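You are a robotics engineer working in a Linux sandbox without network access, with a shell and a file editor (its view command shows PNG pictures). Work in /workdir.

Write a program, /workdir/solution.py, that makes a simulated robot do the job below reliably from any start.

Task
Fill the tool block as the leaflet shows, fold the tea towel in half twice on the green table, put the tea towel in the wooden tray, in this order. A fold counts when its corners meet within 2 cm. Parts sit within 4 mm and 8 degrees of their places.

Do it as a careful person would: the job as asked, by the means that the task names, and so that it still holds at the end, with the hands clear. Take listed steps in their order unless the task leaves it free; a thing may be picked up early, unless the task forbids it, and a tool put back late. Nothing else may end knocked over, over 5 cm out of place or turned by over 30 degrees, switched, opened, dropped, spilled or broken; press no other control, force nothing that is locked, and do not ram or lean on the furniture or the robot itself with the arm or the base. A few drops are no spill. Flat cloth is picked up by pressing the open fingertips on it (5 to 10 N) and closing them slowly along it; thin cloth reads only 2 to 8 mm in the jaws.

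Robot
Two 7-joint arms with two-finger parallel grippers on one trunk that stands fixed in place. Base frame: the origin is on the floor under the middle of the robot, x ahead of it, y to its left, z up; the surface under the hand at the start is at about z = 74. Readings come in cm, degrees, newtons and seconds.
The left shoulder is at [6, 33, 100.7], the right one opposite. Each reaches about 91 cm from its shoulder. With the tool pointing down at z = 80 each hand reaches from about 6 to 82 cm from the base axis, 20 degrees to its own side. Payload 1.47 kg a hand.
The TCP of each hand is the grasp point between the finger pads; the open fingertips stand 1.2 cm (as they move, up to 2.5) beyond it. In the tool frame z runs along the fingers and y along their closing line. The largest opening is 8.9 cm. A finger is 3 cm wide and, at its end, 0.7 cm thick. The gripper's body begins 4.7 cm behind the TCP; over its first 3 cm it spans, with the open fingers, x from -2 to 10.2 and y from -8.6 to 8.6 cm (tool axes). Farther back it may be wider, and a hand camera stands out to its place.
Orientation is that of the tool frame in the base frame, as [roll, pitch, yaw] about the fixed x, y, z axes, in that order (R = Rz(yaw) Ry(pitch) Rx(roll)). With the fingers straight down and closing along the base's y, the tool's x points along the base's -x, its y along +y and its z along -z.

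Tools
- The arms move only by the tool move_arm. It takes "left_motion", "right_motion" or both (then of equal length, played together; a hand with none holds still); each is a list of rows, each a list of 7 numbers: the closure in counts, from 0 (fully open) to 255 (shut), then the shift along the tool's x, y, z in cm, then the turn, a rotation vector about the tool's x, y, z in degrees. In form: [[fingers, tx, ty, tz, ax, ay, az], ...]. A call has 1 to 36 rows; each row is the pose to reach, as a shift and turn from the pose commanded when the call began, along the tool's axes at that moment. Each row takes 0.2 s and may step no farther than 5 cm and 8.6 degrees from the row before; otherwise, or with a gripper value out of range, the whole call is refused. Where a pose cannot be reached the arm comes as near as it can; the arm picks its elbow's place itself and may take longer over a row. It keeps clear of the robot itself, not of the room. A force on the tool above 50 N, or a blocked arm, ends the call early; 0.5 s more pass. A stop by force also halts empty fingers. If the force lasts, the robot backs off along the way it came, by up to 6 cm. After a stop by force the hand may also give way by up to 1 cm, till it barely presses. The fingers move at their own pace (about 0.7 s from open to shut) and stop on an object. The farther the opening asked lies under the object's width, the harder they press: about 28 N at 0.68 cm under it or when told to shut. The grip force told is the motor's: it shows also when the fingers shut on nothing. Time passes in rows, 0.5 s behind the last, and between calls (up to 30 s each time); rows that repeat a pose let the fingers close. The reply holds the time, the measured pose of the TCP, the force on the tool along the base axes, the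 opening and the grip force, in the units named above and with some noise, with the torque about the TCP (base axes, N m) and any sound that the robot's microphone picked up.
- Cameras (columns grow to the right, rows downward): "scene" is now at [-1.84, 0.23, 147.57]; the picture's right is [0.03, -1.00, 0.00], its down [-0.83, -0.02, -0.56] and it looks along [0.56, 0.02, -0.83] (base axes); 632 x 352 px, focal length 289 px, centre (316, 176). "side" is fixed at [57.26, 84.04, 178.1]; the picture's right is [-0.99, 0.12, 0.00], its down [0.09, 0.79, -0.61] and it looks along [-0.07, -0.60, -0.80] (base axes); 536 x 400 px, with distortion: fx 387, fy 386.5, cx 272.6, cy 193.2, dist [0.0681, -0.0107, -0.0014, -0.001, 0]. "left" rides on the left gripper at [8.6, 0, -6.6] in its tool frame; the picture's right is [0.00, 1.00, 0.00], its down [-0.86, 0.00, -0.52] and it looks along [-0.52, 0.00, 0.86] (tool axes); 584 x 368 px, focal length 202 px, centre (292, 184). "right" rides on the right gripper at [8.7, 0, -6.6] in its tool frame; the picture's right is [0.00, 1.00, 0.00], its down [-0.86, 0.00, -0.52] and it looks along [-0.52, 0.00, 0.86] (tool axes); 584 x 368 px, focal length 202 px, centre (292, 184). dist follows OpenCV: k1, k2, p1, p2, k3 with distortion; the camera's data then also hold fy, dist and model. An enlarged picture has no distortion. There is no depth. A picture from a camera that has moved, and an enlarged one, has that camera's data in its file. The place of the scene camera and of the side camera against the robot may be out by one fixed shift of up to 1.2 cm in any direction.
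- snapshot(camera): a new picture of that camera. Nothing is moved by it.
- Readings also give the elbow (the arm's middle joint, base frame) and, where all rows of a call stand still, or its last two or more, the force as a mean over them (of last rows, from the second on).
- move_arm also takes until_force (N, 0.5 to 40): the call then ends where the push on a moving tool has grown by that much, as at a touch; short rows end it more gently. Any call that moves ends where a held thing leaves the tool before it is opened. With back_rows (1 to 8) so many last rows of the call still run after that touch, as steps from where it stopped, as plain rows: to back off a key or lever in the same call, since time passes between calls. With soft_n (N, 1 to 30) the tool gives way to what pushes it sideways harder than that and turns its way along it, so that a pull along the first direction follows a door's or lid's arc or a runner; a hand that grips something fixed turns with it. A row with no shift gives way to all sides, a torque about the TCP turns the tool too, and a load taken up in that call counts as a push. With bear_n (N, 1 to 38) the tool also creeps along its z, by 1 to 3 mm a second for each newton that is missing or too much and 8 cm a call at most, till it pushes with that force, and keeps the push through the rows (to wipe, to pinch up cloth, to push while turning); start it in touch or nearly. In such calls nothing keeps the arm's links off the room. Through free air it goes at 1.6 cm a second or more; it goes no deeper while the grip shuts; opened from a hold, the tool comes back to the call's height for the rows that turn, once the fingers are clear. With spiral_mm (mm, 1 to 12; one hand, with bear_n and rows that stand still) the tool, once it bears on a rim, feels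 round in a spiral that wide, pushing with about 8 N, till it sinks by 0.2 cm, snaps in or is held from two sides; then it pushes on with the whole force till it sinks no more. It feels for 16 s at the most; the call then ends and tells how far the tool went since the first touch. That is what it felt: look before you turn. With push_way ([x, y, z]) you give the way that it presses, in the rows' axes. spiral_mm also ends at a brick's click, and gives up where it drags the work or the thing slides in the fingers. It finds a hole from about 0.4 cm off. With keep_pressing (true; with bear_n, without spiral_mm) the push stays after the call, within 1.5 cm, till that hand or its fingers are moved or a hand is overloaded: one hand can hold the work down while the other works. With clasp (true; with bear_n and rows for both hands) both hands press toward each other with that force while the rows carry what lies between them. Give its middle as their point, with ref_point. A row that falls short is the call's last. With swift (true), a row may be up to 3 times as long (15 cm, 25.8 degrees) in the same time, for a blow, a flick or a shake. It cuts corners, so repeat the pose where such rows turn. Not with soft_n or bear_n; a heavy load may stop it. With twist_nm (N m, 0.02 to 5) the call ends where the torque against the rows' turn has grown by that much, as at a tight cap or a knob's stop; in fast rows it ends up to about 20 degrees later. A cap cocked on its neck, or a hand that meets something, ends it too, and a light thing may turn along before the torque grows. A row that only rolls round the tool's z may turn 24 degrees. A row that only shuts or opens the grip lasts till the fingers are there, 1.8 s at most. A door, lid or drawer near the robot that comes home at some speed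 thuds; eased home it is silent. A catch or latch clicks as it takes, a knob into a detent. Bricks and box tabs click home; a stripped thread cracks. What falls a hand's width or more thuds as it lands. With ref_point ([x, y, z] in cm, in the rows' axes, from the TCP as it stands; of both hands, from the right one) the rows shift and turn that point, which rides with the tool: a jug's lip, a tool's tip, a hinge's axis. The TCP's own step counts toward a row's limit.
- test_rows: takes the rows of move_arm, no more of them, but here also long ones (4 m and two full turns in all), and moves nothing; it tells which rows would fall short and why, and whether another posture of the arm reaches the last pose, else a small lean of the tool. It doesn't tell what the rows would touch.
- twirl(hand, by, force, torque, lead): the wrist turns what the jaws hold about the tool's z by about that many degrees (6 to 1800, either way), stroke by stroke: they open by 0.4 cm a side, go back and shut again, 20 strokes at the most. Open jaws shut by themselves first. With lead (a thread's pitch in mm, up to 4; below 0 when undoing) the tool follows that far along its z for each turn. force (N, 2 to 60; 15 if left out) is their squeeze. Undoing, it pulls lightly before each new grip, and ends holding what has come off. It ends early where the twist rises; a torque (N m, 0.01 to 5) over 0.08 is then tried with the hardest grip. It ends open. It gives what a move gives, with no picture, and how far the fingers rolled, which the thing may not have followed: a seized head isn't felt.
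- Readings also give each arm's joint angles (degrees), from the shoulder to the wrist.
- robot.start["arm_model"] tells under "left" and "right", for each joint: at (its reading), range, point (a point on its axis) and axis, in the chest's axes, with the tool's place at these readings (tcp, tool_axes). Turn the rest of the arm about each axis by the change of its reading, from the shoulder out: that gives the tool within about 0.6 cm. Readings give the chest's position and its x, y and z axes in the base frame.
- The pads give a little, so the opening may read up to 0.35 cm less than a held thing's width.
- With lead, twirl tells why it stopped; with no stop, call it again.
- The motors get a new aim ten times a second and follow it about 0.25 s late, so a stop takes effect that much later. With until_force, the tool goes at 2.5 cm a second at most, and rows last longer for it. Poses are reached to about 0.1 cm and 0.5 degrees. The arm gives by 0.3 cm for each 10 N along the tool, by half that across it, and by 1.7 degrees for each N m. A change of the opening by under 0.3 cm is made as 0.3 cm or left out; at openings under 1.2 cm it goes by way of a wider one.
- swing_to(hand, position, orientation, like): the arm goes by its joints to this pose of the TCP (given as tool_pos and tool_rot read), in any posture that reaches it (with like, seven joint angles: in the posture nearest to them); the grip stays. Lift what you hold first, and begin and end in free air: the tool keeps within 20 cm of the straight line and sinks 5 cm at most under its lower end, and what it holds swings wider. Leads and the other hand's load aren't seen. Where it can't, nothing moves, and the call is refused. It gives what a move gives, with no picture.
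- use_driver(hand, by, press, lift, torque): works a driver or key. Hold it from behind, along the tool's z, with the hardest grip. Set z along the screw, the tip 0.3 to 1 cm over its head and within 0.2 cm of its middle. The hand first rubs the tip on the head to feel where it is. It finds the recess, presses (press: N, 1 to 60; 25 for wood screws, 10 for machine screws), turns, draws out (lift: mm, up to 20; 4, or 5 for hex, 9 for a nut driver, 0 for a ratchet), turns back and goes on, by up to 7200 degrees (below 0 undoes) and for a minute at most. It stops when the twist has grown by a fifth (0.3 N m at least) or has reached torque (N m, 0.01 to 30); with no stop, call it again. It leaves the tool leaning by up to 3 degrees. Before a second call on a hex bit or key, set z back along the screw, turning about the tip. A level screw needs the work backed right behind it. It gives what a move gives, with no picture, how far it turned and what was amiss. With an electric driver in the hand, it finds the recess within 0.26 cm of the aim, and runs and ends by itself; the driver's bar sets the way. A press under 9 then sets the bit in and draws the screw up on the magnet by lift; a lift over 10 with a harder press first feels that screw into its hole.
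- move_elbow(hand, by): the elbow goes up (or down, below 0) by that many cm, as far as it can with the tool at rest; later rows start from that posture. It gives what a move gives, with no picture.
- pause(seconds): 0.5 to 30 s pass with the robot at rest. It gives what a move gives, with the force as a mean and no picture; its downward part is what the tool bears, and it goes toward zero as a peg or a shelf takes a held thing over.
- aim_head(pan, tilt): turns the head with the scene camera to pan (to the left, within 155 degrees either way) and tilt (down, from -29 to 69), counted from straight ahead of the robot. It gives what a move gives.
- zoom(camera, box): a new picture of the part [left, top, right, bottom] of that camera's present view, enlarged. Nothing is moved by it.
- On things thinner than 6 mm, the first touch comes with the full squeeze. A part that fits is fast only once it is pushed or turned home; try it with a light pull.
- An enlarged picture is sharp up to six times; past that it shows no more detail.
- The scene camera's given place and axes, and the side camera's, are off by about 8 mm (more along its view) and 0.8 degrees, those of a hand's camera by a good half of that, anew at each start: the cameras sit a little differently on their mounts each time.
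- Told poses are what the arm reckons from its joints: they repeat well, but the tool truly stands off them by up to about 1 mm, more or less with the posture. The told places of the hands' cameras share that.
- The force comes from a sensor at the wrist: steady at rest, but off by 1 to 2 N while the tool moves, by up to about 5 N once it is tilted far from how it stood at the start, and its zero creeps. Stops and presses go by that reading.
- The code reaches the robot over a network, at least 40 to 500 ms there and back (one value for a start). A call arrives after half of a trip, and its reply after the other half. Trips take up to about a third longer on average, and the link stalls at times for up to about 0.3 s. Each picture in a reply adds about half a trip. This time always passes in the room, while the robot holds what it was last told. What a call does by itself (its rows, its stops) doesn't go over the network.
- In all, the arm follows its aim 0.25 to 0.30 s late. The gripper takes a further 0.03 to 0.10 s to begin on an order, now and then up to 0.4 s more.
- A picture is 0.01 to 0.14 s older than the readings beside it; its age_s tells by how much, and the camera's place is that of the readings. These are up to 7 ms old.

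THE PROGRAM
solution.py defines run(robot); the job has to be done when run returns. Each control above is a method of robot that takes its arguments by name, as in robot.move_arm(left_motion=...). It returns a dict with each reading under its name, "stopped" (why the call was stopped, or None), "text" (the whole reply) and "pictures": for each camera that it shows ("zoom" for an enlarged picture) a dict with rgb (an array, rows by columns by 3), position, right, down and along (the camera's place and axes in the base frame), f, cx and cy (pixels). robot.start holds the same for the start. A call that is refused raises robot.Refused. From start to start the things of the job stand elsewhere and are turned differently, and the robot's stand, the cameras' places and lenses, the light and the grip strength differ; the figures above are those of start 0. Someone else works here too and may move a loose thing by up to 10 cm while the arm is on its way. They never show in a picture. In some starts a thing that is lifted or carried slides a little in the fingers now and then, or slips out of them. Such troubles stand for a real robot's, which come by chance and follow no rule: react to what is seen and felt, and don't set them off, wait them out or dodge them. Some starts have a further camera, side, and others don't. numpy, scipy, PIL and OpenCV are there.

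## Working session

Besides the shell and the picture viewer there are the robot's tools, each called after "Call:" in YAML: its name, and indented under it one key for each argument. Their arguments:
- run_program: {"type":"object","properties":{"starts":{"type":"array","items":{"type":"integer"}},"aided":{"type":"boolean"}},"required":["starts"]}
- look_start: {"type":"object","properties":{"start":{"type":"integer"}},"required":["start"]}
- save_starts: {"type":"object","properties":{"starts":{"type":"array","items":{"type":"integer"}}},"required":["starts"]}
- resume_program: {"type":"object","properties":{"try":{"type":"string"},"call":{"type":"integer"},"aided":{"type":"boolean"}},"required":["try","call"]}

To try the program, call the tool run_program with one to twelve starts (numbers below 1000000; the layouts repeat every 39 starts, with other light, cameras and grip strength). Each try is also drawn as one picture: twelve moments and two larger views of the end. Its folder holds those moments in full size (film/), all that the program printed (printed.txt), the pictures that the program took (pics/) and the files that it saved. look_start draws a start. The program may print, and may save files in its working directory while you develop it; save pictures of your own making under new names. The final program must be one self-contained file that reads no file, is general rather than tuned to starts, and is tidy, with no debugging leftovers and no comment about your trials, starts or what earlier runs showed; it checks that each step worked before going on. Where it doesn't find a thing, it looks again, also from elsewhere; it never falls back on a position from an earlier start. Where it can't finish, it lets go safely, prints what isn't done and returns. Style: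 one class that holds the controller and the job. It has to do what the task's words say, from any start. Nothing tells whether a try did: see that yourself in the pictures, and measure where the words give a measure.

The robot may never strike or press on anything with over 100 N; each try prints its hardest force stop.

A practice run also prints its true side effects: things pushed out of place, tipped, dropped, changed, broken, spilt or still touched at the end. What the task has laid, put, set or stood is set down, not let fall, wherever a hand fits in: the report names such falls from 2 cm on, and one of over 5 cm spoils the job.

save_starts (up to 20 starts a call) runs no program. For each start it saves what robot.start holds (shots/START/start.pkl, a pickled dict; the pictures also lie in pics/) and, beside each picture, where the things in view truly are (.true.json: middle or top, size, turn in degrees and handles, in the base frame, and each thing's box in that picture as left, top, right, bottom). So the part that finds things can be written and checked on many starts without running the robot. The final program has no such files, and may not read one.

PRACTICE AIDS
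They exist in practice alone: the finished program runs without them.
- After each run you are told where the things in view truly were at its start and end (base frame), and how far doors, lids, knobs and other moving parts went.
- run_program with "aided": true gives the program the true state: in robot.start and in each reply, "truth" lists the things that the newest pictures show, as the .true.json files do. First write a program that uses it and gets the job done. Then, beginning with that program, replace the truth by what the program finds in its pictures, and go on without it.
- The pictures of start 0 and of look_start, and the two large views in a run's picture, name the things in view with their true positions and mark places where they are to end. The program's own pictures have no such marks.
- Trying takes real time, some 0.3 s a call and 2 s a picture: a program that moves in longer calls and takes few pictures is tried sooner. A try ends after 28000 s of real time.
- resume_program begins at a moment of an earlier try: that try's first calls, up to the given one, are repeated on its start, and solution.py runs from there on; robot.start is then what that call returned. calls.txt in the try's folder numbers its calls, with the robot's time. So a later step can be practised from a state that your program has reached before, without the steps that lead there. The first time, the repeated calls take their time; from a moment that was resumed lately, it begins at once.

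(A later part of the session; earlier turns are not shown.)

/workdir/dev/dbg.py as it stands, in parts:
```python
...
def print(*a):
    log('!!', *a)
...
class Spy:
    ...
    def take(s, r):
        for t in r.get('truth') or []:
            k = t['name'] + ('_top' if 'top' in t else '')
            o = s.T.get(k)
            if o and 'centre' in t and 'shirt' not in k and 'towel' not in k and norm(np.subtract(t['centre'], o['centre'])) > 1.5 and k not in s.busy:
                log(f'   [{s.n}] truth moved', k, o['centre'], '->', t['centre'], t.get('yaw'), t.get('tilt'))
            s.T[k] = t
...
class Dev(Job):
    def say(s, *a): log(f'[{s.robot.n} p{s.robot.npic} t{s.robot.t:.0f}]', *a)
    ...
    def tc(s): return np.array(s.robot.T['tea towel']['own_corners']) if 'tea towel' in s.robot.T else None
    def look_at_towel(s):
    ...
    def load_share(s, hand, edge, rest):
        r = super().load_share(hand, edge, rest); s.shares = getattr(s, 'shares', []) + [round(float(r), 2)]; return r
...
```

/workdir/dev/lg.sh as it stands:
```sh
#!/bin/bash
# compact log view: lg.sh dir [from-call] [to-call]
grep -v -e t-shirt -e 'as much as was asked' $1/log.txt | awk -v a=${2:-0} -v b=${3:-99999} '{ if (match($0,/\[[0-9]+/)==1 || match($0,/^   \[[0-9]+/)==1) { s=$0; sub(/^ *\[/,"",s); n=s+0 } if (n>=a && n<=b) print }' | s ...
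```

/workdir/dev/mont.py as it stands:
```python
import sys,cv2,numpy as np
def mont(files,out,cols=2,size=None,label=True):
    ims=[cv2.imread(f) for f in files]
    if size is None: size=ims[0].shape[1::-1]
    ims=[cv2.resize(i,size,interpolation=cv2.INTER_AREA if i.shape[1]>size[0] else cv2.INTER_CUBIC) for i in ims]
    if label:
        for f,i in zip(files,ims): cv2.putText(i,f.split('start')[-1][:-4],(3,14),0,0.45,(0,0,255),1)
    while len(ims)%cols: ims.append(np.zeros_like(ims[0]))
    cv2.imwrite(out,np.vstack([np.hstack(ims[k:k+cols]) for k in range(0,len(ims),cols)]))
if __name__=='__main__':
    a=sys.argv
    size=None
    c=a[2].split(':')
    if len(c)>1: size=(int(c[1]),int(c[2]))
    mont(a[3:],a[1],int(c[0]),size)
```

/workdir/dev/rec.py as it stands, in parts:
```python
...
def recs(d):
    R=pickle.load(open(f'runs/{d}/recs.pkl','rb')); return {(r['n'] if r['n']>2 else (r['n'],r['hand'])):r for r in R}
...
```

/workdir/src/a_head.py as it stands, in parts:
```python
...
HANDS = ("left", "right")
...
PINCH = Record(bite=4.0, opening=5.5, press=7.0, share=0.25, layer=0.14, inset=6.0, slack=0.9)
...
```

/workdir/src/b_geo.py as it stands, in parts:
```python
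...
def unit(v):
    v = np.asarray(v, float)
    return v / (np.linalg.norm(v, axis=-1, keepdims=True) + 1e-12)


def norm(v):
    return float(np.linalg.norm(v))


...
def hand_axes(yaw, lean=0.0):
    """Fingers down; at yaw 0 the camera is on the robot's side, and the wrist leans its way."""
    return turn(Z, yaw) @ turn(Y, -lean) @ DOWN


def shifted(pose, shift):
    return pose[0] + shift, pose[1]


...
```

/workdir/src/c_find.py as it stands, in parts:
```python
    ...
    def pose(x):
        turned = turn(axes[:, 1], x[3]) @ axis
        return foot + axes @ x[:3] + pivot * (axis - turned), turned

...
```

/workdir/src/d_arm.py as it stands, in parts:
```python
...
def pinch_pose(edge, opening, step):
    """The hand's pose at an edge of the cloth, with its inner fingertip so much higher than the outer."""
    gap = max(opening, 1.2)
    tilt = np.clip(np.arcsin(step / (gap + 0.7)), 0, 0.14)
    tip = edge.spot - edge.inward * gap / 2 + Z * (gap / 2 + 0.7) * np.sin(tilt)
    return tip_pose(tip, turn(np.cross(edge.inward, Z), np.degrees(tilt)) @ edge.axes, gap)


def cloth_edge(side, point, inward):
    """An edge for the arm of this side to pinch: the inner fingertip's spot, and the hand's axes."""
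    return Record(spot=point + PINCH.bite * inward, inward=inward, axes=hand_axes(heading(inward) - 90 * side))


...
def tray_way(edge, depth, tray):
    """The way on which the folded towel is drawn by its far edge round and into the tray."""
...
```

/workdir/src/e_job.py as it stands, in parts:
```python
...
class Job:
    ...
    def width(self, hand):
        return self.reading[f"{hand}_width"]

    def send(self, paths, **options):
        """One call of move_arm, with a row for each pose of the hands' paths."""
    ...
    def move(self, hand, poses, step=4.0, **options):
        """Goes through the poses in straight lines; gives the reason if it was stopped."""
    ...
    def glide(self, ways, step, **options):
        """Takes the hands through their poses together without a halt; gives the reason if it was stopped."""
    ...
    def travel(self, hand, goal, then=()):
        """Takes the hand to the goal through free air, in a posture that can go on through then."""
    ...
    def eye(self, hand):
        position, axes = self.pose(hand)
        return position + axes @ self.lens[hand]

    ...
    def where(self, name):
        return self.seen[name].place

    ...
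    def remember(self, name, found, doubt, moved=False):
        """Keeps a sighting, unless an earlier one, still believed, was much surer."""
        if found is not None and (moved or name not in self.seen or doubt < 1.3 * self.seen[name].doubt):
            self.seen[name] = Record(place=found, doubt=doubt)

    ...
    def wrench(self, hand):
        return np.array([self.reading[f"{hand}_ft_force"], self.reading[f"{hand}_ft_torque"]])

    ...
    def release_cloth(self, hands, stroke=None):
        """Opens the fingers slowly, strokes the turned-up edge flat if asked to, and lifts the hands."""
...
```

Call:
run_program:
  starts: [3900,3901,3904,3911,3931,3936]
  aided: true

```text
start 3900: the program ran to its end; ended at 140 s after 58 calls; force stops 0; side effects: none; picture: runs/022_start3900/film.png
truly, at the start (base frame, cm): tool block middle [59.5, 33.7, 76.0], turned 89.0 degrees; little spade middle [41.1, 30.8, 74.7], turned -174.0 degrees; little rake middle [29.5, 25.2, 74.7], turned -180.0 degrees; little tamper middle [45.3, 33.1, 74.7], turned -180.0 degrees; little brush middle [35.3, 31.6, 74.7], turned 179.0 degrees; little dibber middle [50.7, 32.6, 74.7], turned 167.0 degrees; gravel vial middle [66.4, 6.8, 77.0], turned 146.0 degrees; sand vial middle [83.0, -2.7, 77.0], turned 166.0 degrees; charcoal vial middle [67.6, -9.2, 77.0], turned -148.0 degrees; chalk vial middle [84.6, 5.7, 77.0], turned 20.0 degrees; bark vial middle [64.5, 16.8, 77.0], turned -86.0 degrees; tea towel middle [42.8, -4.6, 74.1], its own corners [[28.8, -25.6, 74.1], [56.9, -24.7, 74.1], [56.2, 15.5, 74.1], [28.1, 14.7, 74.1]], 100% lying open; green table top [66.5, 0.0, 74.0], turned 90.0 degrees; wooden tray top [58.4, -40.9, 74.5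], turned 70.0 degrees; tool block leaflet middle [85.3, 33.7, 87.3], turned -76.0 degrees
truly, at the end (base frame, cm): tool block middle [59.5, 33.7, 76.0], turned 89.0 degrees; little spade middle [41.1, 30.8, 74.7], turned -174.0 degrees; little rake middle [29.5, 25.2, 74.7], turned -180.0 degrees; little tamper middle [45.3, 33.1, 74.7], turned -180.0 degrees; little brush middle [35.3, 31.6, 74.7], turned 179.0 degrees; little dibber middle [50.7, 32.6, 74.7], turned 167.0 degrees; gravel vial middle [66.4, 6.8, 77.0], turned 146.0 degrees; sand vial middle [83.0, -2.7, 77.0], turned 166.0 degrees; charcoal vial middle [67.6, -9.2, 77.0], turned -148.0 degrees; chalk vial middle [84.6, 5.7, 77.0], turned 20.0 degrees; bark vial middle [64.5, 16.8, 77.0], turned -86.0 degrees; tea towel middle [59.7, -42.0, 75.0], its own corners [[52.7, -32.9, 74.6], [52.9, -33.7, 74.8], [52.7, -32.2, 74.8], [52.6, -32.9, 75.4]], 28% lying open; green table top [66.5, 0.0, 74.0], turned 90.0 degrees; wooden tray top [58.4, -40.9, 74.5], turned 70.0 degrees; wooden tray middle [58.4, -40.9, 75.4], turned -110.0 degrees; folded yellow t-shirt middle [51.5, 76.8, 77.1], turned -89.0 degrees

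start 3901: the program ran to its end; ended at 138 s after 53 calls; force stops 0; side effects: none; picture: runs/022_start3901/film.png
truly, at the start (base frame, cm): tool block middle [61.5, 37.5, 76.0], turned -90.0 degrees; little spade middle [40.7, 29.3, 74.7], turned 171.0 degrees; little rake middle [31.8, 28.1, 74.7], turned 173.0 degrees; little tamper middle [45.3, 33.1, 74.7], turned -180.0 degrees; little brush middle [36.1, 31.4, 74.7], turned -180.0 degrees; little dibber middle [50.0, 26.7, 74.7], turned 167.0 degrees; gravel vial middle [78.3, -8.0, 77.0], turned -59.0 degrees; sand vial middle [63.2, -1.7, 77.0], turned -170.0 degrees; charcoal vial middle [73.3, -16.1, 77.0], turned 92.0 degrees; chalk vial middle [69.7, 6.3, 77.0], turned 8.0 degrees; bark vial middle [69.9, -1.0, 77.0], turned 100.0 degrees; tea towel middle [43.7, -1.8, 74.1], its own corners [[27.3, -21.0, 74.1], [55.3, -23.5, 74.1], [59.4, 16.6, 74.1], [31.4, 19.1, 74.1]], 100% lying open; green table top [66.5, 0.0, 74.0], turned 90.0 degrees; wooden tray top [46.1, -38.9, 74.5], turned 99.0 degrees; tool block leaflet middle [78.3, 31.2, 87.3], turned -90.0 degrees; wooden tray middle [46.1, -38.9, 75.4], turned -81.0 degrees
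truly, at the end (base frame, cm): tool block middle [61.5, 37.5, 76.0], turned -90.0 degrees; little spade middle [40.7, 29.3, 74.7], turned 171.0 degrees; little rake middle [31.8, 28.1, 74.7], turned 173.0 degrees; little tamper middle [45.3, 33.1, 74.7], turned -180.0 degrees; little brush middle [36.1, 31.4, 74.7], turned -180.0 degrees; little dibber middle [50.0, 26.7, 74.7], turned 167.0 degrees; gravel vial middle [78.3, -8.0, 77.0], turned -59.0 degrees; sand vial middle [63.2, -1.7, 77.0], turned -170.0 degrees; charcoal vial middle [73.3, -16.1, 77.0], turned 92.0 degrees; chalk vial middle [69.7, 6.3, 77.0], turned 8.0 degrees; bark vial middle [69.9, -1.0, 77.0], turned 100.0 degrees; tea towel middle [46.3, -33.1, 75.7], its own corners [[44.5, -16.6, 74.1], [45.4, -17.8, 74.3], [36.7, -31.7, 75.1], [38.3, -32.3, 75.5]], 34% lying open; green table top [66.5, 0.0, 74.0], turned 90.0 degrees; wooden tray top [46.1, -38.9, 74.5], turned 99.0 degrees; wooden tray middle [46.1, -38.9, 75.4], turned -81.0 degrees; folded yellow t-shirt middle [51.5, 76.8, 77.1], turned -89.0 degrees

start 3904: the program ran to its end; ended at 130 s after 50 calls; force stops 0; side effects: none; picture: runs/022_start3904/film.png
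truly, at the start (base frame, cm): tool block middle [54.5, 37.8, 76.0], turned 87.0 degrees; little spade middle [34.8, 27.3, 74.7], turned -178.0 degrees; little rake middle [26.6, 23.7, 74.7], turned 172.0 degrees; little tamper middle [40.1, 21.5, 74.7], turned -173.0 degrees; little brush middle [31.1, 26.4, 74.7], turned -180.0 degrees; little dibber middle [45.2, 22.4, 74.7], turned -173.0 degrees; gravel vial middle [67.9, 1.4, 77.0], turned -177.0 degrees; sand vial middle [57.4, -9.7, 77.0], turned -55.0 degrees; charcoal vial middle [62.7, -11.6, 77.0], turned -173.0 degrees; chalk vial middle [59.9, 7.2, 77.0], turned 33.0 degrees; bark vial middle [61.5, -2.4, 77.0], turned -97.0 degrees; tea towel middle [37.3, -9.1, 74.1], its own corners [[23.1, -30.0, 74.1], [51.3, -29.3, 74.1], [50.8, 10.9, 74.1], [22.7, 10.3, 74.1]], 100% lying open; green table top [61.5, -5.0, 74.0], turned 90.0 degrees; wooden tray top [39.9, -47.5, 74.5], turned 107.0 degrees; wooden tray middle [39.9, -47.5, 75.4], turned -73.0 degrees
truly, at the end (base frame, cm): tool block middle [54.5, 37.8, 76.0], turned 87.0 degrees; little spade middle [34.8, 27.3, 74.7], turned -178.0 degrees; little rake middle [26.6, 23.7, 74.7], turned 172.0 degrees; little tamper middle [40.1, 21.5, 74.7], turned -173.0 degrees; little brush middle [31.1, 26.4, 74.7], turned -180.0 degrees; little dibber middle [45.2, 22.4, 74.7], turned -173.0 degrees; gravel vial middle [67.9, 1.4, 77.0], turned -177.0 degrees; sand vial middle [57.4, -9.7, 77.0], turned -55.0 degrees; charcoal vial middle [62.7, -11.6, 77.0], turned -173.0 degrees; chalk vial middle [59.9, 7.2, 77.0], turned 33.0 degrees; bark vial middle [61.5, -2.4, 77.0], turned -97.0 degrees; tea towel middle [40.9, -47.3, 75.0], its own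 corners [[30.0, -43.3, 74.6], [30.5, -43.6, 74.8], [29.7, -43.6, 74.9], [29.4, -45.3, 75.5]], 27% lying open; green table top [61.5, -5.0, 74.0], turned 90.0 degrees; wooden tray top [39.9, -47.5, 74.5], turned 107.0 degrees; wooden tray middle [39.9, -47.5, 75.4], turned -73.0 degrees; folded yellow t-shirt middle [46.5, 71.8, 77.1], turned -89.0 degrees

start 3911: the program ran to its end; ended at 134 s after 55 calls; force stops 0; side effects: none; picture: runs/022_start3911/film.png
truly, at the start (base frame, cm): tool block middle [61.7, 39.0, 76.0], turned 101.0 degrees; little spade middle [40.5, 30.6, 74.7], turned -180.0 degrees; little rake middle [30.1, 37.2, 74.7], turned -176.0 degrees; little tamper middle [44.3, 29.8, 74.7], turned -177.0 degrees; little brush middle [35.9, 29.7, 74.7], turned -179.0 degrees; little dibber middle [51.8, 31.9, 74.7], turned -177.0 degrees; gravel vial middle [64.1, 1.5, 77.0], turned -94.0 degrees; sand vial middle [65.2, -19.1, 77.0], turned -141.0 degrees; charcoal vial middle [79.8, -10.1, 77.0], turned -64.0 degrees; chalk vial middle [69.9, -1.9, 77.0], turned -22.0 degrees; bark vial middle [67.7, 16.5, 77.0], turned -131.0 degrees; tea towel middle [44.1, -1.5, 74.1], its own corners [[29.5, -22.1, 74.1], [57.6, -22.0, 74.1], [58.1, 18.2, 74.1], [29.9, 18.2, 74.1]], 100% lying open; green table top [66.5, 0.0, 74.0], turned 90.0 degrees; wooden tray top [45.1, -39.1, 74.5], turned 111.0 degrees; wooden tray middle [45.1, -39.1, 75.4], turned -69.0 degrees; tool block leaflet middle [81.5, 31.7, 87.3], turned -90.0 degrees
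truly, at the end (base frame, cm): tool block middle [61.7, 39.0, 76.0], turned 101.0 degrees; little spade middle [40.5, 30.6, 74.7], turned -180.0 degrees; little rake middle [30.1, 37.2, 74.7], turned -176.0 degrees; little tamper middle [44.3, 29.8, 74.7], turned -177.0 degrees; little brush middle [35.9, 29.7, 74.7], turned -179.0 degrees; little dibber middle [51.8, 31.9, 74.7], turned -177.0 degrees; gravel vial middle [64.1, 1.5, 77.0], turned -94.0 degrees; sand vial middle [65.2, -19.1, 77.0], turned -141.0 degrees; charcoal vial middle [79.8, -10.1, 77.0], turned -64.0 degrees; chalk vial middle [69.9, -1.9, 77.0], turned -22.0 degrees; bark vial middle [67.7, 16.5, 77.0], turned -131.0 degrees; tea towel middle [45.0, -37.7, 75.1], its own corners [[33.4, -35.0, 74.6], [33.7, -35.1, 74.8], [32.8, -35.6, 74.9], [36.4, -35.5, 75.4]], 27% lying open; green table top [66.5, 0.0, 74.0], turned 90.0 degrees; wooden tray top [45.1, -39.1, 74.5], turned 111.0 degrees; wooden tray middle [45.1, -39.1, 75.4], turned -69.0 degrees; folded yellow t-shirt middle [51.5, 76.8, 77.1], turned -89.0 degrees

start 3931: the program ran to its end; ended at 120 s after 53 calls; force stops 0; side effects: none; picture: runs/022_start3931/film.png
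truly, at the start (base frame, cm): tool block middle [56.7, 27.6, 76.0], turned -86.0 degrees; little spade middle [36.3, 23.6, 74.7], turned -178.0 degrees; little rake middle [25.8, 26.4, 74.7], turned 170.0 degrees; little tamper middle [41.8, 18.1, 74.7], turned 173.0 degrees; little brush middle [31.5, 24.3, 74.7], turned 175.0 degrees; little dibber middle [46.9, 26.0, 74.7], turned 179.0 degrees; gravel vial middle [61.7, -0.4, 77.0], turned -83.0 degrees; sand vial middle [56.6, -10.2, 77.0], turned 167.0 degrees; charcoal vial middle [57.9, -15.8, 77.0], turned 168.0 degrees; chalk vial middle [75.0, -10.1, 77.0], turned -41.0 degrees; bark vial middle [67.8, -5.2, 77.0], turned -10.0 degrees; tea towel middle [38.1, -13.9, 74.1], its own corners [[24.5, -35.2, 74.1], [52.5, -33.8, 74.1], [51.1, 6.5, 74.1], [23.0, 5.1, 74.1]], 100% lying open; green table top [61.5, -10.0, 74.0], turned 90.0 degrees; wooden tray top [49.6, -47.1, 74.5], turned 90.0 degrees; tool block leaflet middle [77.8, 25.1, 87.3], turned -98.0 degrees; wooden tray middle [49.6, -47.1, 75.4], turned -90.0 degrees
truly, at the end (base frame, cm): tool block middle [56.7, 27.6, 76.0], turned -86.0 degrees; little spade middle [36.3, 23.6, 74.7], turned -178.0 degrees; little rake middle [25.8, 26.4, 74.7], turned 170.0 degrees; little tamper middle [41.8, 18.1, 74.7], turned 173.0 degrees; little brush middle [31.5, 24.3, 74.7], turned 175.0 degrees; little dibber middle [46.9, 26.0, 74.7], turned 179.0 degrees; gravel vial middle [61.7, -0.4, 77.0], turned -83.0 degrees; sand vial middle [56.6, -10.2, 77.0], turned 167.0 degrees; charcoal vial middle [57.9, -15.8, 77.0], turned 168.0 degrees; chalk vial middle [75.0, -10.1, 77.0], turned -41.0 degrees; bark vial middle [67.8, -5.2, 77.0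], turned -10.0 degrees; tea towel middle [50.9, -49.0, 75.2], its own corners [[39.8, -44.5, 74.6], [40.2, -44.7, 74.8], [39.8, -44.6, 74.9], [43.2, -44.3, 75.5]], 26% lying open; green table top [61.5, -10.0, 74.0], turned 90.0 degrees; wooden tray top [50.5, -49.8, 74.5], turned 97.0 degrees; wooden tray middle [50.5, -49.8, 75.4], turned -83.0 degrees; folded yellow t-shirt middle [46.5, 66.8, 77.1], turned -89.0 degrees

start 3936: the program ran to its end; ended at 138 s after 56 calls; force stops 0; side effects: none; picture: runs/022_start3936/film.png
truly, at the start (base frame, cm): tool block middle [59.3, 41.0, 76.0], turned -93.0 degrees; little spade middle [40.5, 35.2, 74.7], turned 179.0 degrees; little rake middle [30.0, 37.5, 74.7], turned 175.0 degrees; little tamper middle [44.8, 39.0, 74.7], turned -180.0 degrees; little brush middle [35.8, 35.1, 74.7], turned 177.0 degrees; little dibber middle [50.0, 42.7, 74.7], turned -175.0 degrees; gravel vial middle [73.9, -8.9, 77.0], turned 11.0 degrees; sand vial middle [62.5, 14.4, 77.0], turned -50.0 degrees; charcoal vial middle [70.4, 5.9, 77.0], turned 170.0 degrees; chalk vial middle [70.3, -1.1, 77.0], turned 3.0 degrees; bark vial middle [69.8, 18.6, 77.0], turned 55.0 degrees; tea towel middle [44.9, 4.0, 74.1], its own corners [[29.9, -16.4, 74.1], [58.1, -16.7, 74.1], [59.2, 23.5, 74.1], [31.1, 23.9, 74.1]], 100% lying open; green table top [66.5, 5.0, 74.0], turned 90.0 degrees; wooden tray top [49.5, -38.4, 74.5], turned 74.0 degrees; wooden tray middle [49.5, -38.4, 75.4], turned -106.0 degrees
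truly, at the end (base frame, cm): tool block middle [59.3, 41.0, 76.0], turned -93.0 degrees; little spade middle [40.5, 35.2, 74.7], turned 179.0 degrees; little rake middle [30.0, 37.5, 74.7], turned 175.0 degrees; little tamper middle [44.8, 39.0, 74.7], turned -180.0 degrees; little brush middle [35.8, 35.1, 74.7], turned 177.0 degrees; little dibber middle [50.0, 42.7, 74.7], turned -175.0 degrees; gravel vial middle [73.9, -8.9, 77.0], turned 11.0 degrees; sand vial middle [62.5, 14.4, 77.0], turned -50.0 degrees; charcoal vial middle [70.4, 5.9, 77.0], turned 170.0 degrees; chalk vial middle [70.3, -1.1, 77.0], turned 3.0 degrees; bark vial middle [69.8, 18.6, 77.0], turned 55.0 degrees; tea towel middle [51.7, -38.9, 75.2], its own corners [[43.9, -30.0, 74.6], [43.9, -30.7, 74.8], [43.1, -30.6, 74.9], [45.0, -30.5, 75.5]], 27% lying open; green table top [66.5, 5.0, 74.0], turned 90.0 degrees; wooden tray top [49.5, -38.4, 74.5], turned 74.0 degrees; wooden tray middle [49.5, -38.4, 75.4], turned -106.0 degrees
```

```bash
cd /workdir && for d in runs/022_*; do echo "== $d"; dev/lg.sh $d | grep -v swing | cut -c1-170 | head -24; done
```

```text
== runs/022_start3900
[6] towel folds 0 sides [28.3 39.8 28.3 40.] err [-.3 .3 -.1 .5 .3 . .1 .]
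[14] pinch [.92, .84] [.24, .24]
[15] drawn [1.5 .4 2. .3] 3.6
[23] towel folds 1 sides [14.3 41.3 14.3 40.] err [-.2 .5 -.3 .2] miss [.6 .3 .9] [-.6 -.5 .5]
[32] pinch [.86, -.17, .23] [.68]
[39] towel folds 2 sides [14.4 21.6 13.6 20.4] miss [.5 .3 .2] [-1. -.2 .1] [. -.8 1.2] MAX 1.60 tray err [.3 -.6 -.4] off [28.5 -16.1]
[50] pinch [-.31, -.12, .72, .46] [1.28]
[58] towel folds 2 sides [21. 14.7 21.2 14.6] miss [.2 -.8 .2] [. .7 .2] [-.1 . .8] MAX 1.51 tray err [.3 -.6 -.4] off [-1.6 .6]
[58] END real 549 cpu 4
== runs/022_start3901
[8] towel folds 0 sides [27.9 39.8 28.2 39.7] err [.2 .7 -. .7 .1 .2 . .1]
[16] pinch [1.0, 1.0] [.28, .25]
[17] drawn [2.5 -.3 2.4 -.3] 5.0
[25] towel folds 1 sides [14.1 41.1 14.3 39.6] err [. .8 .1 .1] miss [.3 .4 .3] [-.3 -.3 .4]
[32] pinch [.84, .16] [.65]
[39] towel folds 2 sides [13.9 21.2 14.4 20.1] miss [.3 .3 .2] [-.5 . .3] [-.3 . 1.2] MAX 1.24 tray err [.6 -. -.7] off [4.2 -27.5]
[46] pinch [-.47, .2] [.28]
[53] towel folds None sides [15.5 20.8 5.3 21.2] miss [.9 -1.2 .2] [-7.8 -15.1 1.] [-6.2 -15.7 1.4] MAX 17.02
[53] END real 514 cpu 4
== runs/022_start3904
[6] towel folds 0 sides [28. 39.8 28. 39.8] err [.2 .5 -. .6 -.1 .1 . -.1]
[12] pinch [.94, 1.0] [.24, .29]
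[13] drawn [6.5 .2 6.5 .] 8.2
[21] towel folds 1 sides [14. 40.8 14.3 39.8] err [-. .4 -.7 -.1] miss [.2 .3 .6] [-.7 -.6 .3]
[28] pinch [1.0, .34] [.73]
[35] towel folds 2 sides [14.1 21.3 14.8 20.3] miss [.2 .3 .2] [-.1 -.5 .3] [.9 -.9 1.3] MAX 1.82 tray err [.4 -.3 .] off [-4.6 -26.6]
[42] pinch [-.38, .31] [.92]
[50] towel folds 2 sides [20.7 15. 20.5 14.4] miss [.5 -.3 .2] [-.3 -.3 .3] [-.6 -2. .9] MAX 2.27 tray err [.4 -.3 .] off [-1. .1]
[50] END real 533 cpu 4
== runs/022_start3911
[8] towel folds 0 sides [28. 39.5 28.3 40.] err [-. .4 -.1 .7 -.1 . -.1 .1]
[16] pinch [1.0, 1.0] [.23, .23]
[17] drawn [1. . 1. -.1] 3.0
[25] towel folds 1 sides [14. 41. 14.3 39.8] err [. .6 -.2 .] miss [.3 .4 .6] [-.4 -.3 .6]
[36] pinch [.93, -.5, 1.0, -.1] [.69]
[43] towel folds 2 sides [14.3 20.5 14.5 20.5] miss [.3 .3 .2] [-.3 -.5 .3] [-.1 .4 1.2] MAX 1.29 tray err [.5 -.1 .1] off [-2.5 -27.7]
[48] pinch [-.1] [.23]
[55] towel folds 2 sides [20.6 13.7 20.9 15.1] miss [.3 -.1 .2] [-.6 -.6 .3] [3. -.5 .8] MAX 3.64 tray err [.5 -.1 .1] off [-.4 -1.3]
[55] END real 507 cpu 4
== runs/022_start3931
[6] towel folds 0 sides [28.3 39.8 28.3 40.] err [-.2 .2 .1 .1 .3 -.4 .2 -.2]
[14] pinch [1.0, 1.0] [.24, .24]
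[15] drawn [5.8 .4 6.1 .4] 7.5
[23] towel folds 1 sides [14.3 41.3 14.4 39.8] err [-.3 .1 -.1 -.4] miss [.4 .4 .8] [-.5 -.4 .2]
[32] pinch [1.0, -.24, .32] [.73]
 [35] TM wooden tray [49.6, -47.1, 75.4] -> [50.5, -49.8, 75.4] -83.0 0
[39] towel folds 2 sides [14.8 20.8 14.3 20.5] miss [.4 .4 .2] [-.8 -.4 .3] [-.6 .4 1.2] MAX 1.45 tray err [.8 -.9 -.2] off [10.5 -26.3]
[46] pinch [-.28, .27] [.28]
[53] towel folds 2 sides [19.8 15.7 19.2 15.1] miss [.4 -.2 .2] [. -.1 .3] [3.4 .2 .9] MAX 3.52 tray err [.8 -.9 -.2] off [-.5 -.7]
[53] END real 501 cpu 4
== runs/022_start3936
[8] towel folds 0 sides [28.3 39.8 28.3 39.8] err [.3 .5 .3 .4 .4 -.1 .2 -.1]
[16] pinch [.89, 1.0] [.27, .27]
[17] drawn [1.3 -.1 1.1 -.1] 3.1
[25] towel folds 1 sides [14. 41.1 14.3 39.8] err [.2 .5 .1 -.] miss [.2 .5 .8] [-.4 -.3 .6]
[34] pinch [1.0, -.12, .04] [.76]
[41] towel folds 2 sides [14.6 21. 14.5 20.5] miss [.2 .3 .2] [-.4 -.4 .3] [-.1 .4 1.2] MAX 1.27 tray err [.9 -.7 -.7] off [19.2 -27.3]
[48] pinch [-.35, .19] [.36]
[56] towel folds 2 sides [20.6 14.9 21.5 14.9] miss [. -.7 .2] [-.8 -.6 .3] [1.1 -.5 .9] MAX 1.99 tray err [.9 -.7 -.7] off [-2.3 -.1]
[56] END real 554 cpu 4
```

```bash
cd /workdir && sed -n 36,50p runs/022_start3911/calls.txt | cut -c1-150; cat dev/build.py; python - <<'E'
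import pickle
s=pickle.load(open('/workdir/shots/11/start.pkl','rb')); print(s.keys())
E
```

```text
36 78.7 s move_arm
37 86.1 s move_arm
38 88.9 s move_arm
39 92.2 s move_arm
40 93.8 s move_arm
41 95.2 s move_arm
42 97.9 s move_arm
43 98.1 s snapshot
44 103.2 s move_arm
45 103.4 s snapshot
46 105.3 s move_arm
47 107.5 s move_arm
48 112.1 s move_arm
49 119.9 s move_arm
50 122.7 s move_arm
import sys,glob,os
os.chdir('/workdir')
def source(): return ''.join(open(f).read() for f in sorted(glob.glob('src/*.py')))
if __name__=='__main__':
    s=source()
    for extra in sys.argv[1:]: s+='\n\n'+(open(extra).read() if extra.endswith('.py') else extra)
    open('solution.py','w').write(s); compile(s,'solution.py','exec'); print(len(s.splitlines()),'lines')
dict_keys(['stopped', 'text', 'time_s', 'left_tool_pos', 'left_tool_rot', 'left_ft_force', 'left_ft_torque', 'left_width', 'left_gripper_force', 'left_joint angles', 'left_elbow', 'right_tool_pos', 'right_tool_rot', 'right_ft_force', 'right_ft_torque', 'right_width', 'right_gripper_force', 'right_joint angles', 'right_elbow', 'chest position', 'chest axes', 'head pan, tilt', 'pictures', 'arm_model'])
```

```bash
cd /workdir && python - <<'E'
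import pickle
s=pickle.load(open('/workdir/shots/11/start.pkl','rb'))
open('/workdir/dev/resume.py','w').write('''
MODEL = %r
CHEST = %r
_run = run
def run(robot):
    st = robot.start
    st.setdefault('arm_model', MODEL); st.setdefault('chest position', CHEST)
    st['pictures'] = dict(st.get('pictures') or {})
    for h in HANDS:
        if h not in st['pictures']:
            r = robot.snapshot(camera=h); st['pictures'][h] = r['pictures'][h]
            if r.get('truth'): st['truth'] = list(st.get('truth') or []) + r['truth']
    _run(robot)
''' % (s['arm_model'], s['chest position']))
E
cat > dev/exp_p4.py <<'E'
def setup(s):
    s.robot.take(s.robot.snapshot(camera='scene'))
    t = s.robot.T; tb = t['green table_top']['top']; W = t['wooden tray_top']
    s.remember('near edge', tb[0] - 39, 1); s.remember('right edge', tb[1] - 59, 1)
    s.remember('tray', np.array([*W['top'][:2], W['yaw'] + 90]), 100)
    s.remember('towel', np.array([*t['tea towel']['centre'][:2], 90]), 100)
def side(s, tag, at, half=60):
    p, R = s.pose('left'); eye = s.eye('left'); d = (at - eye) @ R
    u, v = 292 + 202 * d[1] / (d @ [-.52, 0, .86]), 184 + 202 * (d @ [-.86, 0, -.52]) / (d @ [-.52, 0, .86])
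    r = s.robot.zoom(camera='left', box=[int(u - half), int(v - half * .63), int(u + half), int(v + half * .63)])
    cv2.imwrite(f'z_{tag}.png', r['pictures']['zoom']['rgb'][..., ::-1])
def MAIN(s):
    setup(s); c = s.look_at_towel(); nr, fr, fl, nl = c
    inward = np.cross(Z, unit(fl - fr)); point = fr + .47 * (fl - fr); edge = cloth_edge(-1, point, inward)
    h = 'right'; step = .42; w = 5.5
    down = pinch_pose(edge, w, step); s.opening[h] = w
    s.travel(h, shifted(down, 8 * Z), [down])
    s.opening['left'] = 8.9; at = point + 2 * inward + Z
    goal = (at + 19 * Y + 5.5 * Z, hand_axes(-90, 45))
    s.obstacles_ = s.obstacles; s.obstacles = lambda hand, without=(): s.obstacles_(hand, [*without, 'other arm'])
    s.travel('left', shifted(goal, 10 * Z + 10 * Y)); s.move('left', [goal])
    rest = s.wrench(h); side(s, '0', at, 50)
    s.glide({h: [shifted(down, .5 * Z)]}, 2.0); s.send({h: [s.pose(h)] * 7}, bear_n=7); sunk = s.pose(h)[0] - down[0]
    s.say('sunk', sunk, s.load_share(h, edge, rest)); side(s, '1', at, 50)
    ops = np.r_[np.linspace(w, 0, 15)[1:], 0, 0]
    for k, part in enumerate(np.split(ops, [4, 6, 8, 10, 12])):
        s.opening[h] = part
        s.send({h: [shifted(pinch_pose(edge, o, step), sunk) for o in part]}, bear_n=7)
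        s.say(s.width(h), s.pose(h)[0] - pinch_pose(edge, part[-1], step)[0], s.wrench(h).ravel() - rest.ravel()); side(s, f'{k + 2}', at, 50)
    s.move(h, [shifted(s.pose(h), 3 * Z)], .7); side(s, '9', at + Z, 50)
E
python dev/build.py dev/dbg.py dev/exp_p4.py dev/resume.py
```

```text
1799 lines
```

Call:
resume_program:
  try: "022_start3911"
  call: 42
  aided: true

```text
start 3911: the program ran to its end; ended at 136 s after 28 calls; force stops 0; side effects: tea towel is still touched; picture: runs/023_start3911/film.png
truly, at the start (base frame, cm): tool block middle [61.7, 39.0, 76.0], turned 101.0 degrees; little spade middle [40.5, 30.6, 74.7], turned -180.0 degrees; little rake middle [30.1, 37.2, 74.7], turned -176.0 degrees; little tamper middle [44.3, 29.8, 74.7], turned -177.0 degrees; little brush middle [35.9, 29.7, 74.7], turned -179.0 degrees; little dibber middle [51.8, 31.9, 74.7], turned -177.0 degrees; gravel vial middle [64.1, 1.5, 77.0], turned -94.0 degrees; sand vial middle [65.2, -19.1, 77.0], turned -141.0 degrees; charcoal vial middle [79.8, -10.1, 77.0], turned -64.0 degrees; chalk vial middle [69.9, -1.9, 77.0], turned -22.0 degrees; bark vial middle [67.7, 16.5, 77.0], turned -131.0 degrees; tea towel middle [44.1, -1.5, 74.1], its own corners [[29.5, -22.1, 74.1], [57.6, -22.0, 74.1], [58.1, 18.2, 74.1], [29.9, 18.2, 74.1]], 100% lying open; green table top [66.5, 0.0, 74.0], turned 90.0 degrees; wooden tray top [45.1, -39.1, 74.5], turned 111.0 degrees; wooden tray middle [45.1, -39.1, 75.4], turned -69.0 degrees; tool block leaflet middle [81.5, 31.7, 87.3], turned -90.0 degrees
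truly, at the end (base frame, cm): tool block middle [61.7, 39.0, 76.0], turned 101.0 degrees; little spade middle [40.5, 30.6, 74.7], turned -180.0 degrees; little rake middle [30.1, 37.2, 74.7], turned -176.0 degrees; little tamper middle [44.3, 29.8, 74.7], turned -177.0 degrees; little brush middle [35.9, 29.7, 74.7], turned -179.0 degrees; little dibber middle [51.8, 31.9, 74.7], turned -177.0 degrees; gravel vial middle [64.1, 1.5, 77.0], turned -94.0 degrees; sand vial middle [65.2, -19.1, 77.0], turned -141.0 degrees; charcoal vial middle [79.8, -10.1, 77.0], turned -64.0 degrees; chalk vial middle [69.9, -1.9, 77.0], turned -22.0 degrees; bark vial middle [67.7, 16.5, 77.0], turned -131.0 degrees; tea towel middle [36.9, -12.4, 75.1], its own corners [[29.4, -21.4, 74.1], [29.8, -21.1, 74.3], [29.1, -21.8, 74.4], [31.4, -21.4, 74.9]], 25% lying open; green table top [66.5, 0.0, 74.0], turned 90.0 degrees; wooden tray top [45.1, -39.1, 74.5], turned 111.0 degrees; wooden tray middle [45.1, -39.1, 75.4], turned -69.0 degrees
```

```bash
cd /workdir && d=$(ls -d runs/023*); echo $d; dev/lg.sh $d | cut -c1-170; python dev/mont.py view/a.png 3:440:277 $d/z_*.png
```

```text
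runs/023_start3911
[3] towel folds 2 sides [14.6 20.8 14.5 20.8] miss [.3 .3 .2] [-.3 -.5 .3] [-.1 .4 1.2] MAX 1.29 tray err [.7 -.5 .] off [-2.5 -27.7]
[6] swing left [. . -. -. -. -. -.]
[11] sunk [.07 -.02 .01] -.5256767288410743
[13] 4.0 [.27 .04 .03] [1.4 -.3 6.8 -.02 -.12 -.07]
[15] 3.15 [.15 .04 .05] [3.4 -.2 5.5 .04 -.15 -.04]
[17] 2.28 [.09 -.02 .04] [2.7 -.7 6.7 .01 -.09 -.01]
[19] 1.56 [-.02 -.07 .04] [2.7 .1 6.2 -.02 -.02 .01]
[21] .87 [.12 .06 .23] [2.2 .1 8.8 -.04 .03 .01]
[23] .44 [-.02 .05 .67] [-1.1 2.1 10. -.06 .16 -.04]
[26] END real 103 cpu 1
```

View /workdir/view/a.png

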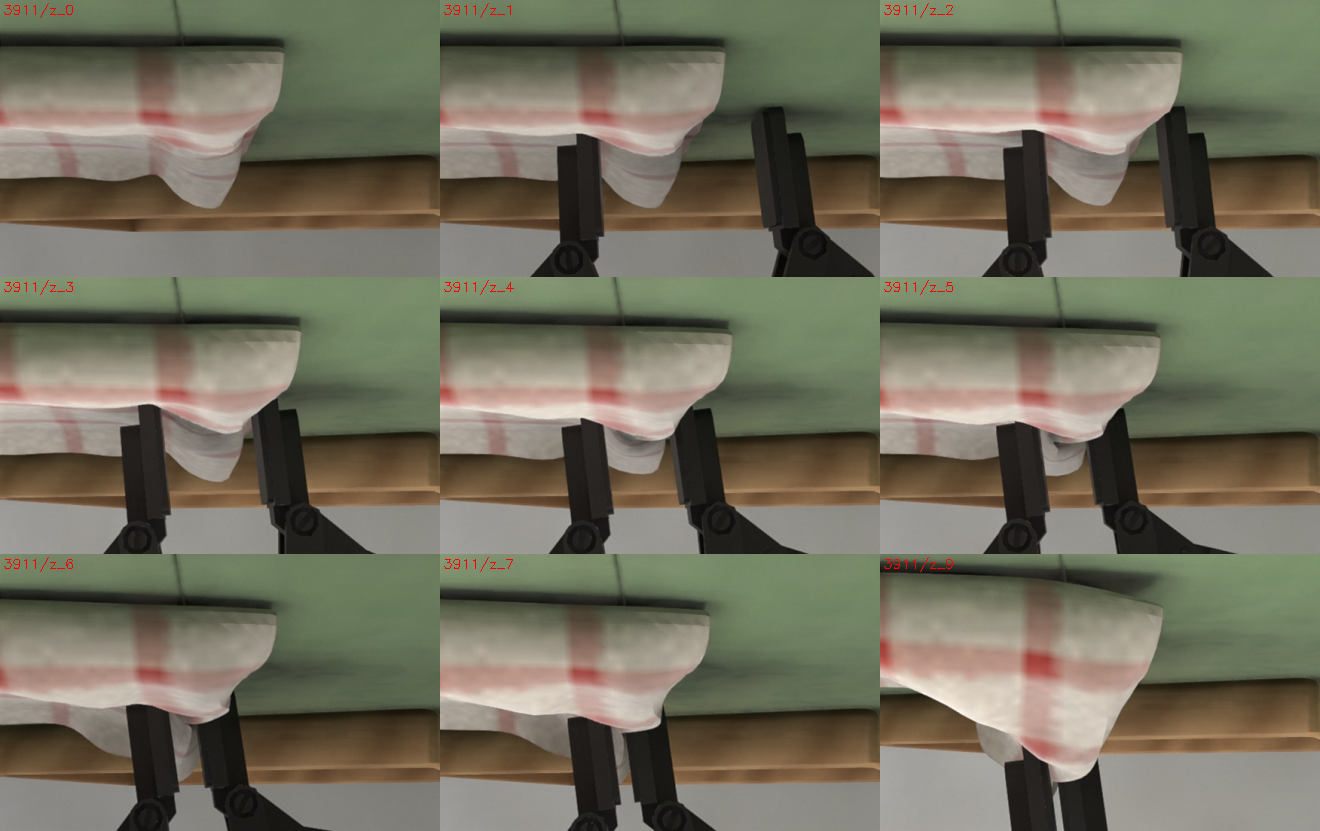

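```bash
cd /workdir && for d in runs/022_*; do echo $d $(grep "towel folds 2" $d/log.txt | head -1 | cut -c1-6); done; cat > dev/exp_p4.py <<'E'
def setup(s):
    s.robot.take(s.robot.snapshot(camera='scene'))
    t = s.robot.T; tb = t['green table_top']['top']; W = t['wooden tray_top']
    s.remember('near edge', tb[0] - 39, 1); s.remember('right edge', tb[1] - 59, 1)
    s.remember('tray', np.array([*W['top'][:2], W['yaw'] + 90]), 100)
    s.remember('towel', np.array([*t['tea towel']['centre'][:2], 90]), 100)
def spread(s, tag):
    t = s.tc(); s.say(tag, f"w {s.width('right')} g {s.reading['right_gripper_force']}", *[(p - t[0]).round(1) for p in t[1:]], f'MAX {max(norm(a - b) for a in t for b in t):.2f}')
def own(s, tag):
    r = s.robot.zoom(camera='right', box=[182, 120, 402, 290]); cv2.imwrite(f'z_{tag}.png', r['pictures']['zoom']['rgb'][..., ::-1]); spread(s, tag)
def MAIN(s):
    setup(s); c = s.look_at_towel(); nr, fr, fl, nl = c
    PINCH.bite = V['bite']; w = PINCH.opening = V['bite'] + 1.5
    inward = np.cross(Z, unit(fl - fr)); point = fr + V['at'] * (fl - fr); edge = cloth_edge(-1, point, inward)
    way = tray_way(edge, ((nl + nr) / 2 - point) @ inward, s.where('tray'))
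    h = 'right'; step = V['step']
    down = pinch_pose(edge, w, step); s.opening[h] = w
    s.travel(h, shifted(down, 8 * Z), [down, *way]); rest = s.wrench(h)
    s.glide({h: [shifted(down, .5 * Z)]}, 2.0); s.send({h: [s.pose(h)] * 7}, bear_n=V['press']); sunk = s.pose(h)[0] - down[0]
    s.say('sunk', sunk, round(s.load_share(h, edge, rest), 2))
    ops = np.linspace(w, V['mid'], int((w - V['mid']) / .38) + 1)[1:]; s.opening[h] = np.r_[ops, ops[-1]]
    s.send({h: [shifted(pinch_pose(edge, o, step), sunk) for o in s.opening[h]]}, bear_n=V['press'])
    s.say(s.width(h), s.pose(h)[0] - pinch_pose(edge, ops[-1], step)[0], s.wrench(h).ravel() - rest.ravel()); own(s, '1')
    ops = np.r_[np.linspace(V['mid'], V['end'], 4)[1:], V['end'], V['end']] if V['mid'] - V['end'] > .9 else np.array([V['end']] * 3); s.opening[h] = ops
    s.send({h: [shifted(pinch_pose(edge, o, step), sunk - V['sink'] * Z) for o in ops]})
    s.say(s.width(h), s.pose(h)[0] - pinch_pose(edge, ops[-1], step)[0], s.wrench(h).ravel() - rest.ravel()); own(s, '2')
    s.glide({h: way[:3]}, 1.5); own(s, '3')
    s.glide({h: way[3:]}, 1.5); s.release_cloth([h]); s.look_at_towel()
    cv2.imwrite('z_4.png', cv2.imdecode(s.robot.recs[-1]['raw']['rgb'], 1)[..., ::-1])
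E
python dev/build.py dev/dbg.py dev/exp_p4.py dev/resume.py "V=dict(bite=4,at=.47,step=.42,press=7,mid=1.7,end=0,sink=.2)"
```

```text
runs/022_start3900 [39 p7
runs/022_start3901 [39 p7
runs/022_start3904 [35 p7
runs/022_start3911 [43 p7
runs/022_start3931 [39 p7
runs/022_start3936 [41 p7
1801 lines
```

Call:
resume_program:
  try: "022_start3911"
  call: 42
  aided: true

```text
start 3911: the program ran to its end; ended at 143 s after 21 calls; force stops 0; side effects: none; picture: runs/024_start3911/film.png
truly, at the start (base frame, cm): tool block middle [61.7, 39.0, 76.0], turned 101.0 degrees; little spade middle [40.5, 30.6, 74.7], turned -180.0 degrees; little rake middle [30.1, 37.2, 74.7], turned -176.0 degrees; little tamper middle [44.3, 29.8, 74.7], turned -177.0 degrees; little brush middle [35.9, 29.7, 74.7], turned -179.0 degrees; little dibber middle [51.8, 31.9, 74.7], turned -177.0 degrees; gravel vial middle [64.1, 1.5, 77.0], turned -94.0 degrees; sand vial middle [65.2, -19.1, 77.0], turned -141.0 degrees; charcoal vial middle [79.8, -10.1, 77.0], turned -64.0 degrees; chalk vial middle [69.9, -1.9, 77.0], turned -22.0 degrees; bark vial middle [67.7, 16.5, 77.0], turned -131.0 degrees; tea towel middle [44.1, -1.5, 74.1], its own corners [[29.5, -22.1, 74.1], [57.6, -22.0, 74.1], [58.1, 18.2, 74.1], [29.9, 18.2, 74.1]], 100% lying open; green table top [66.5, 0.0, 74.0], turned 90.0 degrees; wooden tray top [45.1, -39.1, 74.5], turned 111.0 degrees; wooden tray middle [45.1, -39.1, 75.4], turned -69.0 degrees; tool block leaflet middle [81.5, 31.7, 87.3], turned -90.0 degrees
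truly, at the end (base frame, cm): tool block middle [61.7, 39.0, 76.0], turned 101.0 degrees; little spade middle [40.5, 30.6, 74.7], turned -180.0 degrees; little rake middle [30.1, 37.2, 74.7], turned -176.0 degrees; little tamper middle [44.3, 29.8, 74.7], turned -177.0 degrees; little brush middle [35.9, 29.7, 74.7], turned -179.0 degrees; little dibber middle [51.8, 31.9, 74.7], turned -177.0 degrees; gravel vial middle [64.1, 1.5, 77.0], turned -94.0 degrees; sand vial middle [65.2, -19.1, 77.0], turned -141.0 degrees; charcoal vial middle [79.8, -10.1, 77.0], turned -64.0 degrees; chalk vial middle [69.9, -1.9, 77.0], turned -22.0 degrees; bark vial middle [67.7, 16.5, 77.0], turned -131.0 degrees; tea towel middle [45.6, -37.7, 75.0], its own corners [[34.0, -35.3, 74.6], [34.4, -35.5, 74.8], [33.6, -35.8, 74.9], [34.8, -37.7, 75.6]], 27% lying open; green table top [66.5, 0.0, 74.0], turned 90.0 degrees; wooden tray top [45.1, -39.1, 74.5], turned 111.0 degrees; wooden tray middle [45.1, -39.1, 75.4], turned -69.0 degrees; folded yellow t-shirt middle [51.5, 76.8, 77.1], turned -89.0 degrees
```

Call:
resume_program:
  try: "022_start3901"
  call: 38
  aided: true

```text
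start 3901: the program ran to its end; ended at 140 s after 21 calls; force stops 0; side effects: none; picture: runs/025_start3901/film.png
truly, at the start (base frame, cm): tool block middle [61.5, 37.5, 76.0], turned -90.0 degrees; little spade middle [40.7, 29.3, 74.7], turned 171.0 degrees; little rake middle [31.8, 28.1, 74.7], turned 173.0 degrees; little tamper middle [45.3, 33.1, 74.7], turned -180.0 degrees; little brush middle [36.1, 31.4, 74.7], turned -180.0 degrees; little dibber middle [50.0, 26.7, 74.7], turned 167.0 degrees; gravel vial middle [78.3, -8.0, 77.0], turned -59.0 degrees; sand vial middle [63.2, -1.7, 77.0], turned -170.0 degrees; charcoal vial middle [73.3, -16.1, 77.0], turned 92.0 degrees; chalk vial middle [69.7, 6.3, 77.0], turned 8.0 degrees; bark vial middle [69.9, -1.0, 77.0], turned 100.0 degrees; tea towel middle [43.7, -1.8, 74.1], its own corners [[27.3, -21.0, 74.1], [55.3, -23.5, 74.1], [59.4, 16.6, 74.1], [31.4, 19.1, 74.1]], 100% lying open; green table top [66.5, 0.0, 74.0], turned 90.0 degrees; wooden tray top [46.1, -38.9, 74.5], turned 99.0 degrees; tool block leaflet middle [78.3, 31.2, 87.3], turned -90.0 degrees; wooden tray middle [46.1, -38.9, 75.4], turned -81.0 degrees
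truly, at the end (base frame, cm): tool block middle [61.5, 37.5, 76.0], turned -90.0 degrees; little spade middle [40.7, 29.3, 74.7], turned 171.0 degrees; little rake middle [31.8, 28.1, 74.7], turned 173.0 degrees; little tamper middle [45.3, 33.1, 74.7], turned -180.0 degrees; little brush middle [36.1, 31.4, 74.7], turned -180.0 degrees; little dibber middle [50.0, 26.7, 74.7], turned 167.0 degrees; gravel vial middle [78.3, -8.0, 77.0], turned -59.0 degrees; sand vial middle [63.2, -1.7, 77.0], turned -170.0 degrees; charcoal vial middle [73.3, -16.1, 77.0], turned 92.0 degrees; chalk vial middle [69.7, 6.3, 77.0], turned 8.0 degrees; bark vial middle [69.9, -1.0, 77.0], turned 100.0 degrees; tea towel middle [47.2, -38.7, 75.2], its own corners [[36.8, -32.7, 74.6], [37.2, -32.8, 74.8], [37.1, -32.9, 74.9], [38.8, -33.3, 75.5]], 27% lying open; green table top [66.5, 0.0, 74.0], turned 90.0 degrees; wooden tray top [46.1, -38.9, 74.5], turned 99.0 degrees; wooden tray middle [46.1, -38.9, 75.4], turned -81.0 degrees; folded yellow t-shirt middle [51.5, 76.8, 77.1], turned -89.0 degrees
```

```bash
cd /workdir && for d in runs/024* runs/025*; do echo $d; dev/lg.sh $d | cut -c1-170; done; python dev/mont.py view/a.png 4:330:255 runs/024*/z_*.png runs/025*/z_*.png
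```

```text
runs/024_start3911
[3] towel folds 2 sides [14.6 20.8 14.5 20.8] miss [.3 .3 .2] [-.3 -.5 .3] [-.1 .4 1.2] MAX 1.29 tray err [.8 -.4 .4] off [-2.5 -27.7]
[6] sunk [.04 . .03] -.15
[7] 1.73 [.27 .08 .02] [3. . 6.1 .03 .03 -.01]
[8] 1 w 1.73 g 3.9 [.3 .3 .2] [-.4 -.4 .3] [.2 .8 1.2] MAX 1.62
[9] .87 [.19 .06 .22] [3.8 .1 11.8 .01 .15 .]
[10] 2 w .87 g 12.7 [.4 .3 .2] [-.3 -.4 .5] [1.1 .7 1.] MAX 1.85
[12] 3 w .28 g 27.9 [.4 .3 .2] [-.3 -.3 .3] [1.7 . .9] MAX 2.11
[19] towel folds None sides [20.7 14.5 20.9 17.1] miss [.4 -.2 .2] [-.4 -.5 .3] [.8 -2.4 1.] MAX 2.72
[19] END real 162 cpu 1
runs/025_start3901
[3] towel folds 2 sides [14.5 21.8 14.6 20.6] miss [.3 .3 .2] [-.5 . .3] [-.3 . 1.2] MAX 1.24 tray err [.6 -.9 -.6] off [4.2 -27.5]
[6] sunk [.1 .02 -.06] -.21
[7] 1.77 [.31 .11 -.01] [2.8 -1.1 6.1 . .02 .02]
[8] 1 w 1.77 g 2.7 [.4 .3 .2] [-.5 . .3] [-.1 .3 1.1] MAX 1.14
[9] .4 [.04 .14 .02] [-1. -.8 14. .11 .15 .04]
[10] 2 w .4 g 26.7 [.3 .2 .2] [-.5 . .3] [.2 .3 1.1] MAX 1.16
[12] 3 w .28 g 27.2 [.5 .2 .2] [. . .3] [1.3 .4 1.] MAX 1.69
[19] towel folds None sides [20.3 17.5 21.3 15.3] miss [.4 -.1 .2] [.3 -.2 .3] [2. -.6 .9] MAX 2.27
[19] END real 139 cpu 2
```

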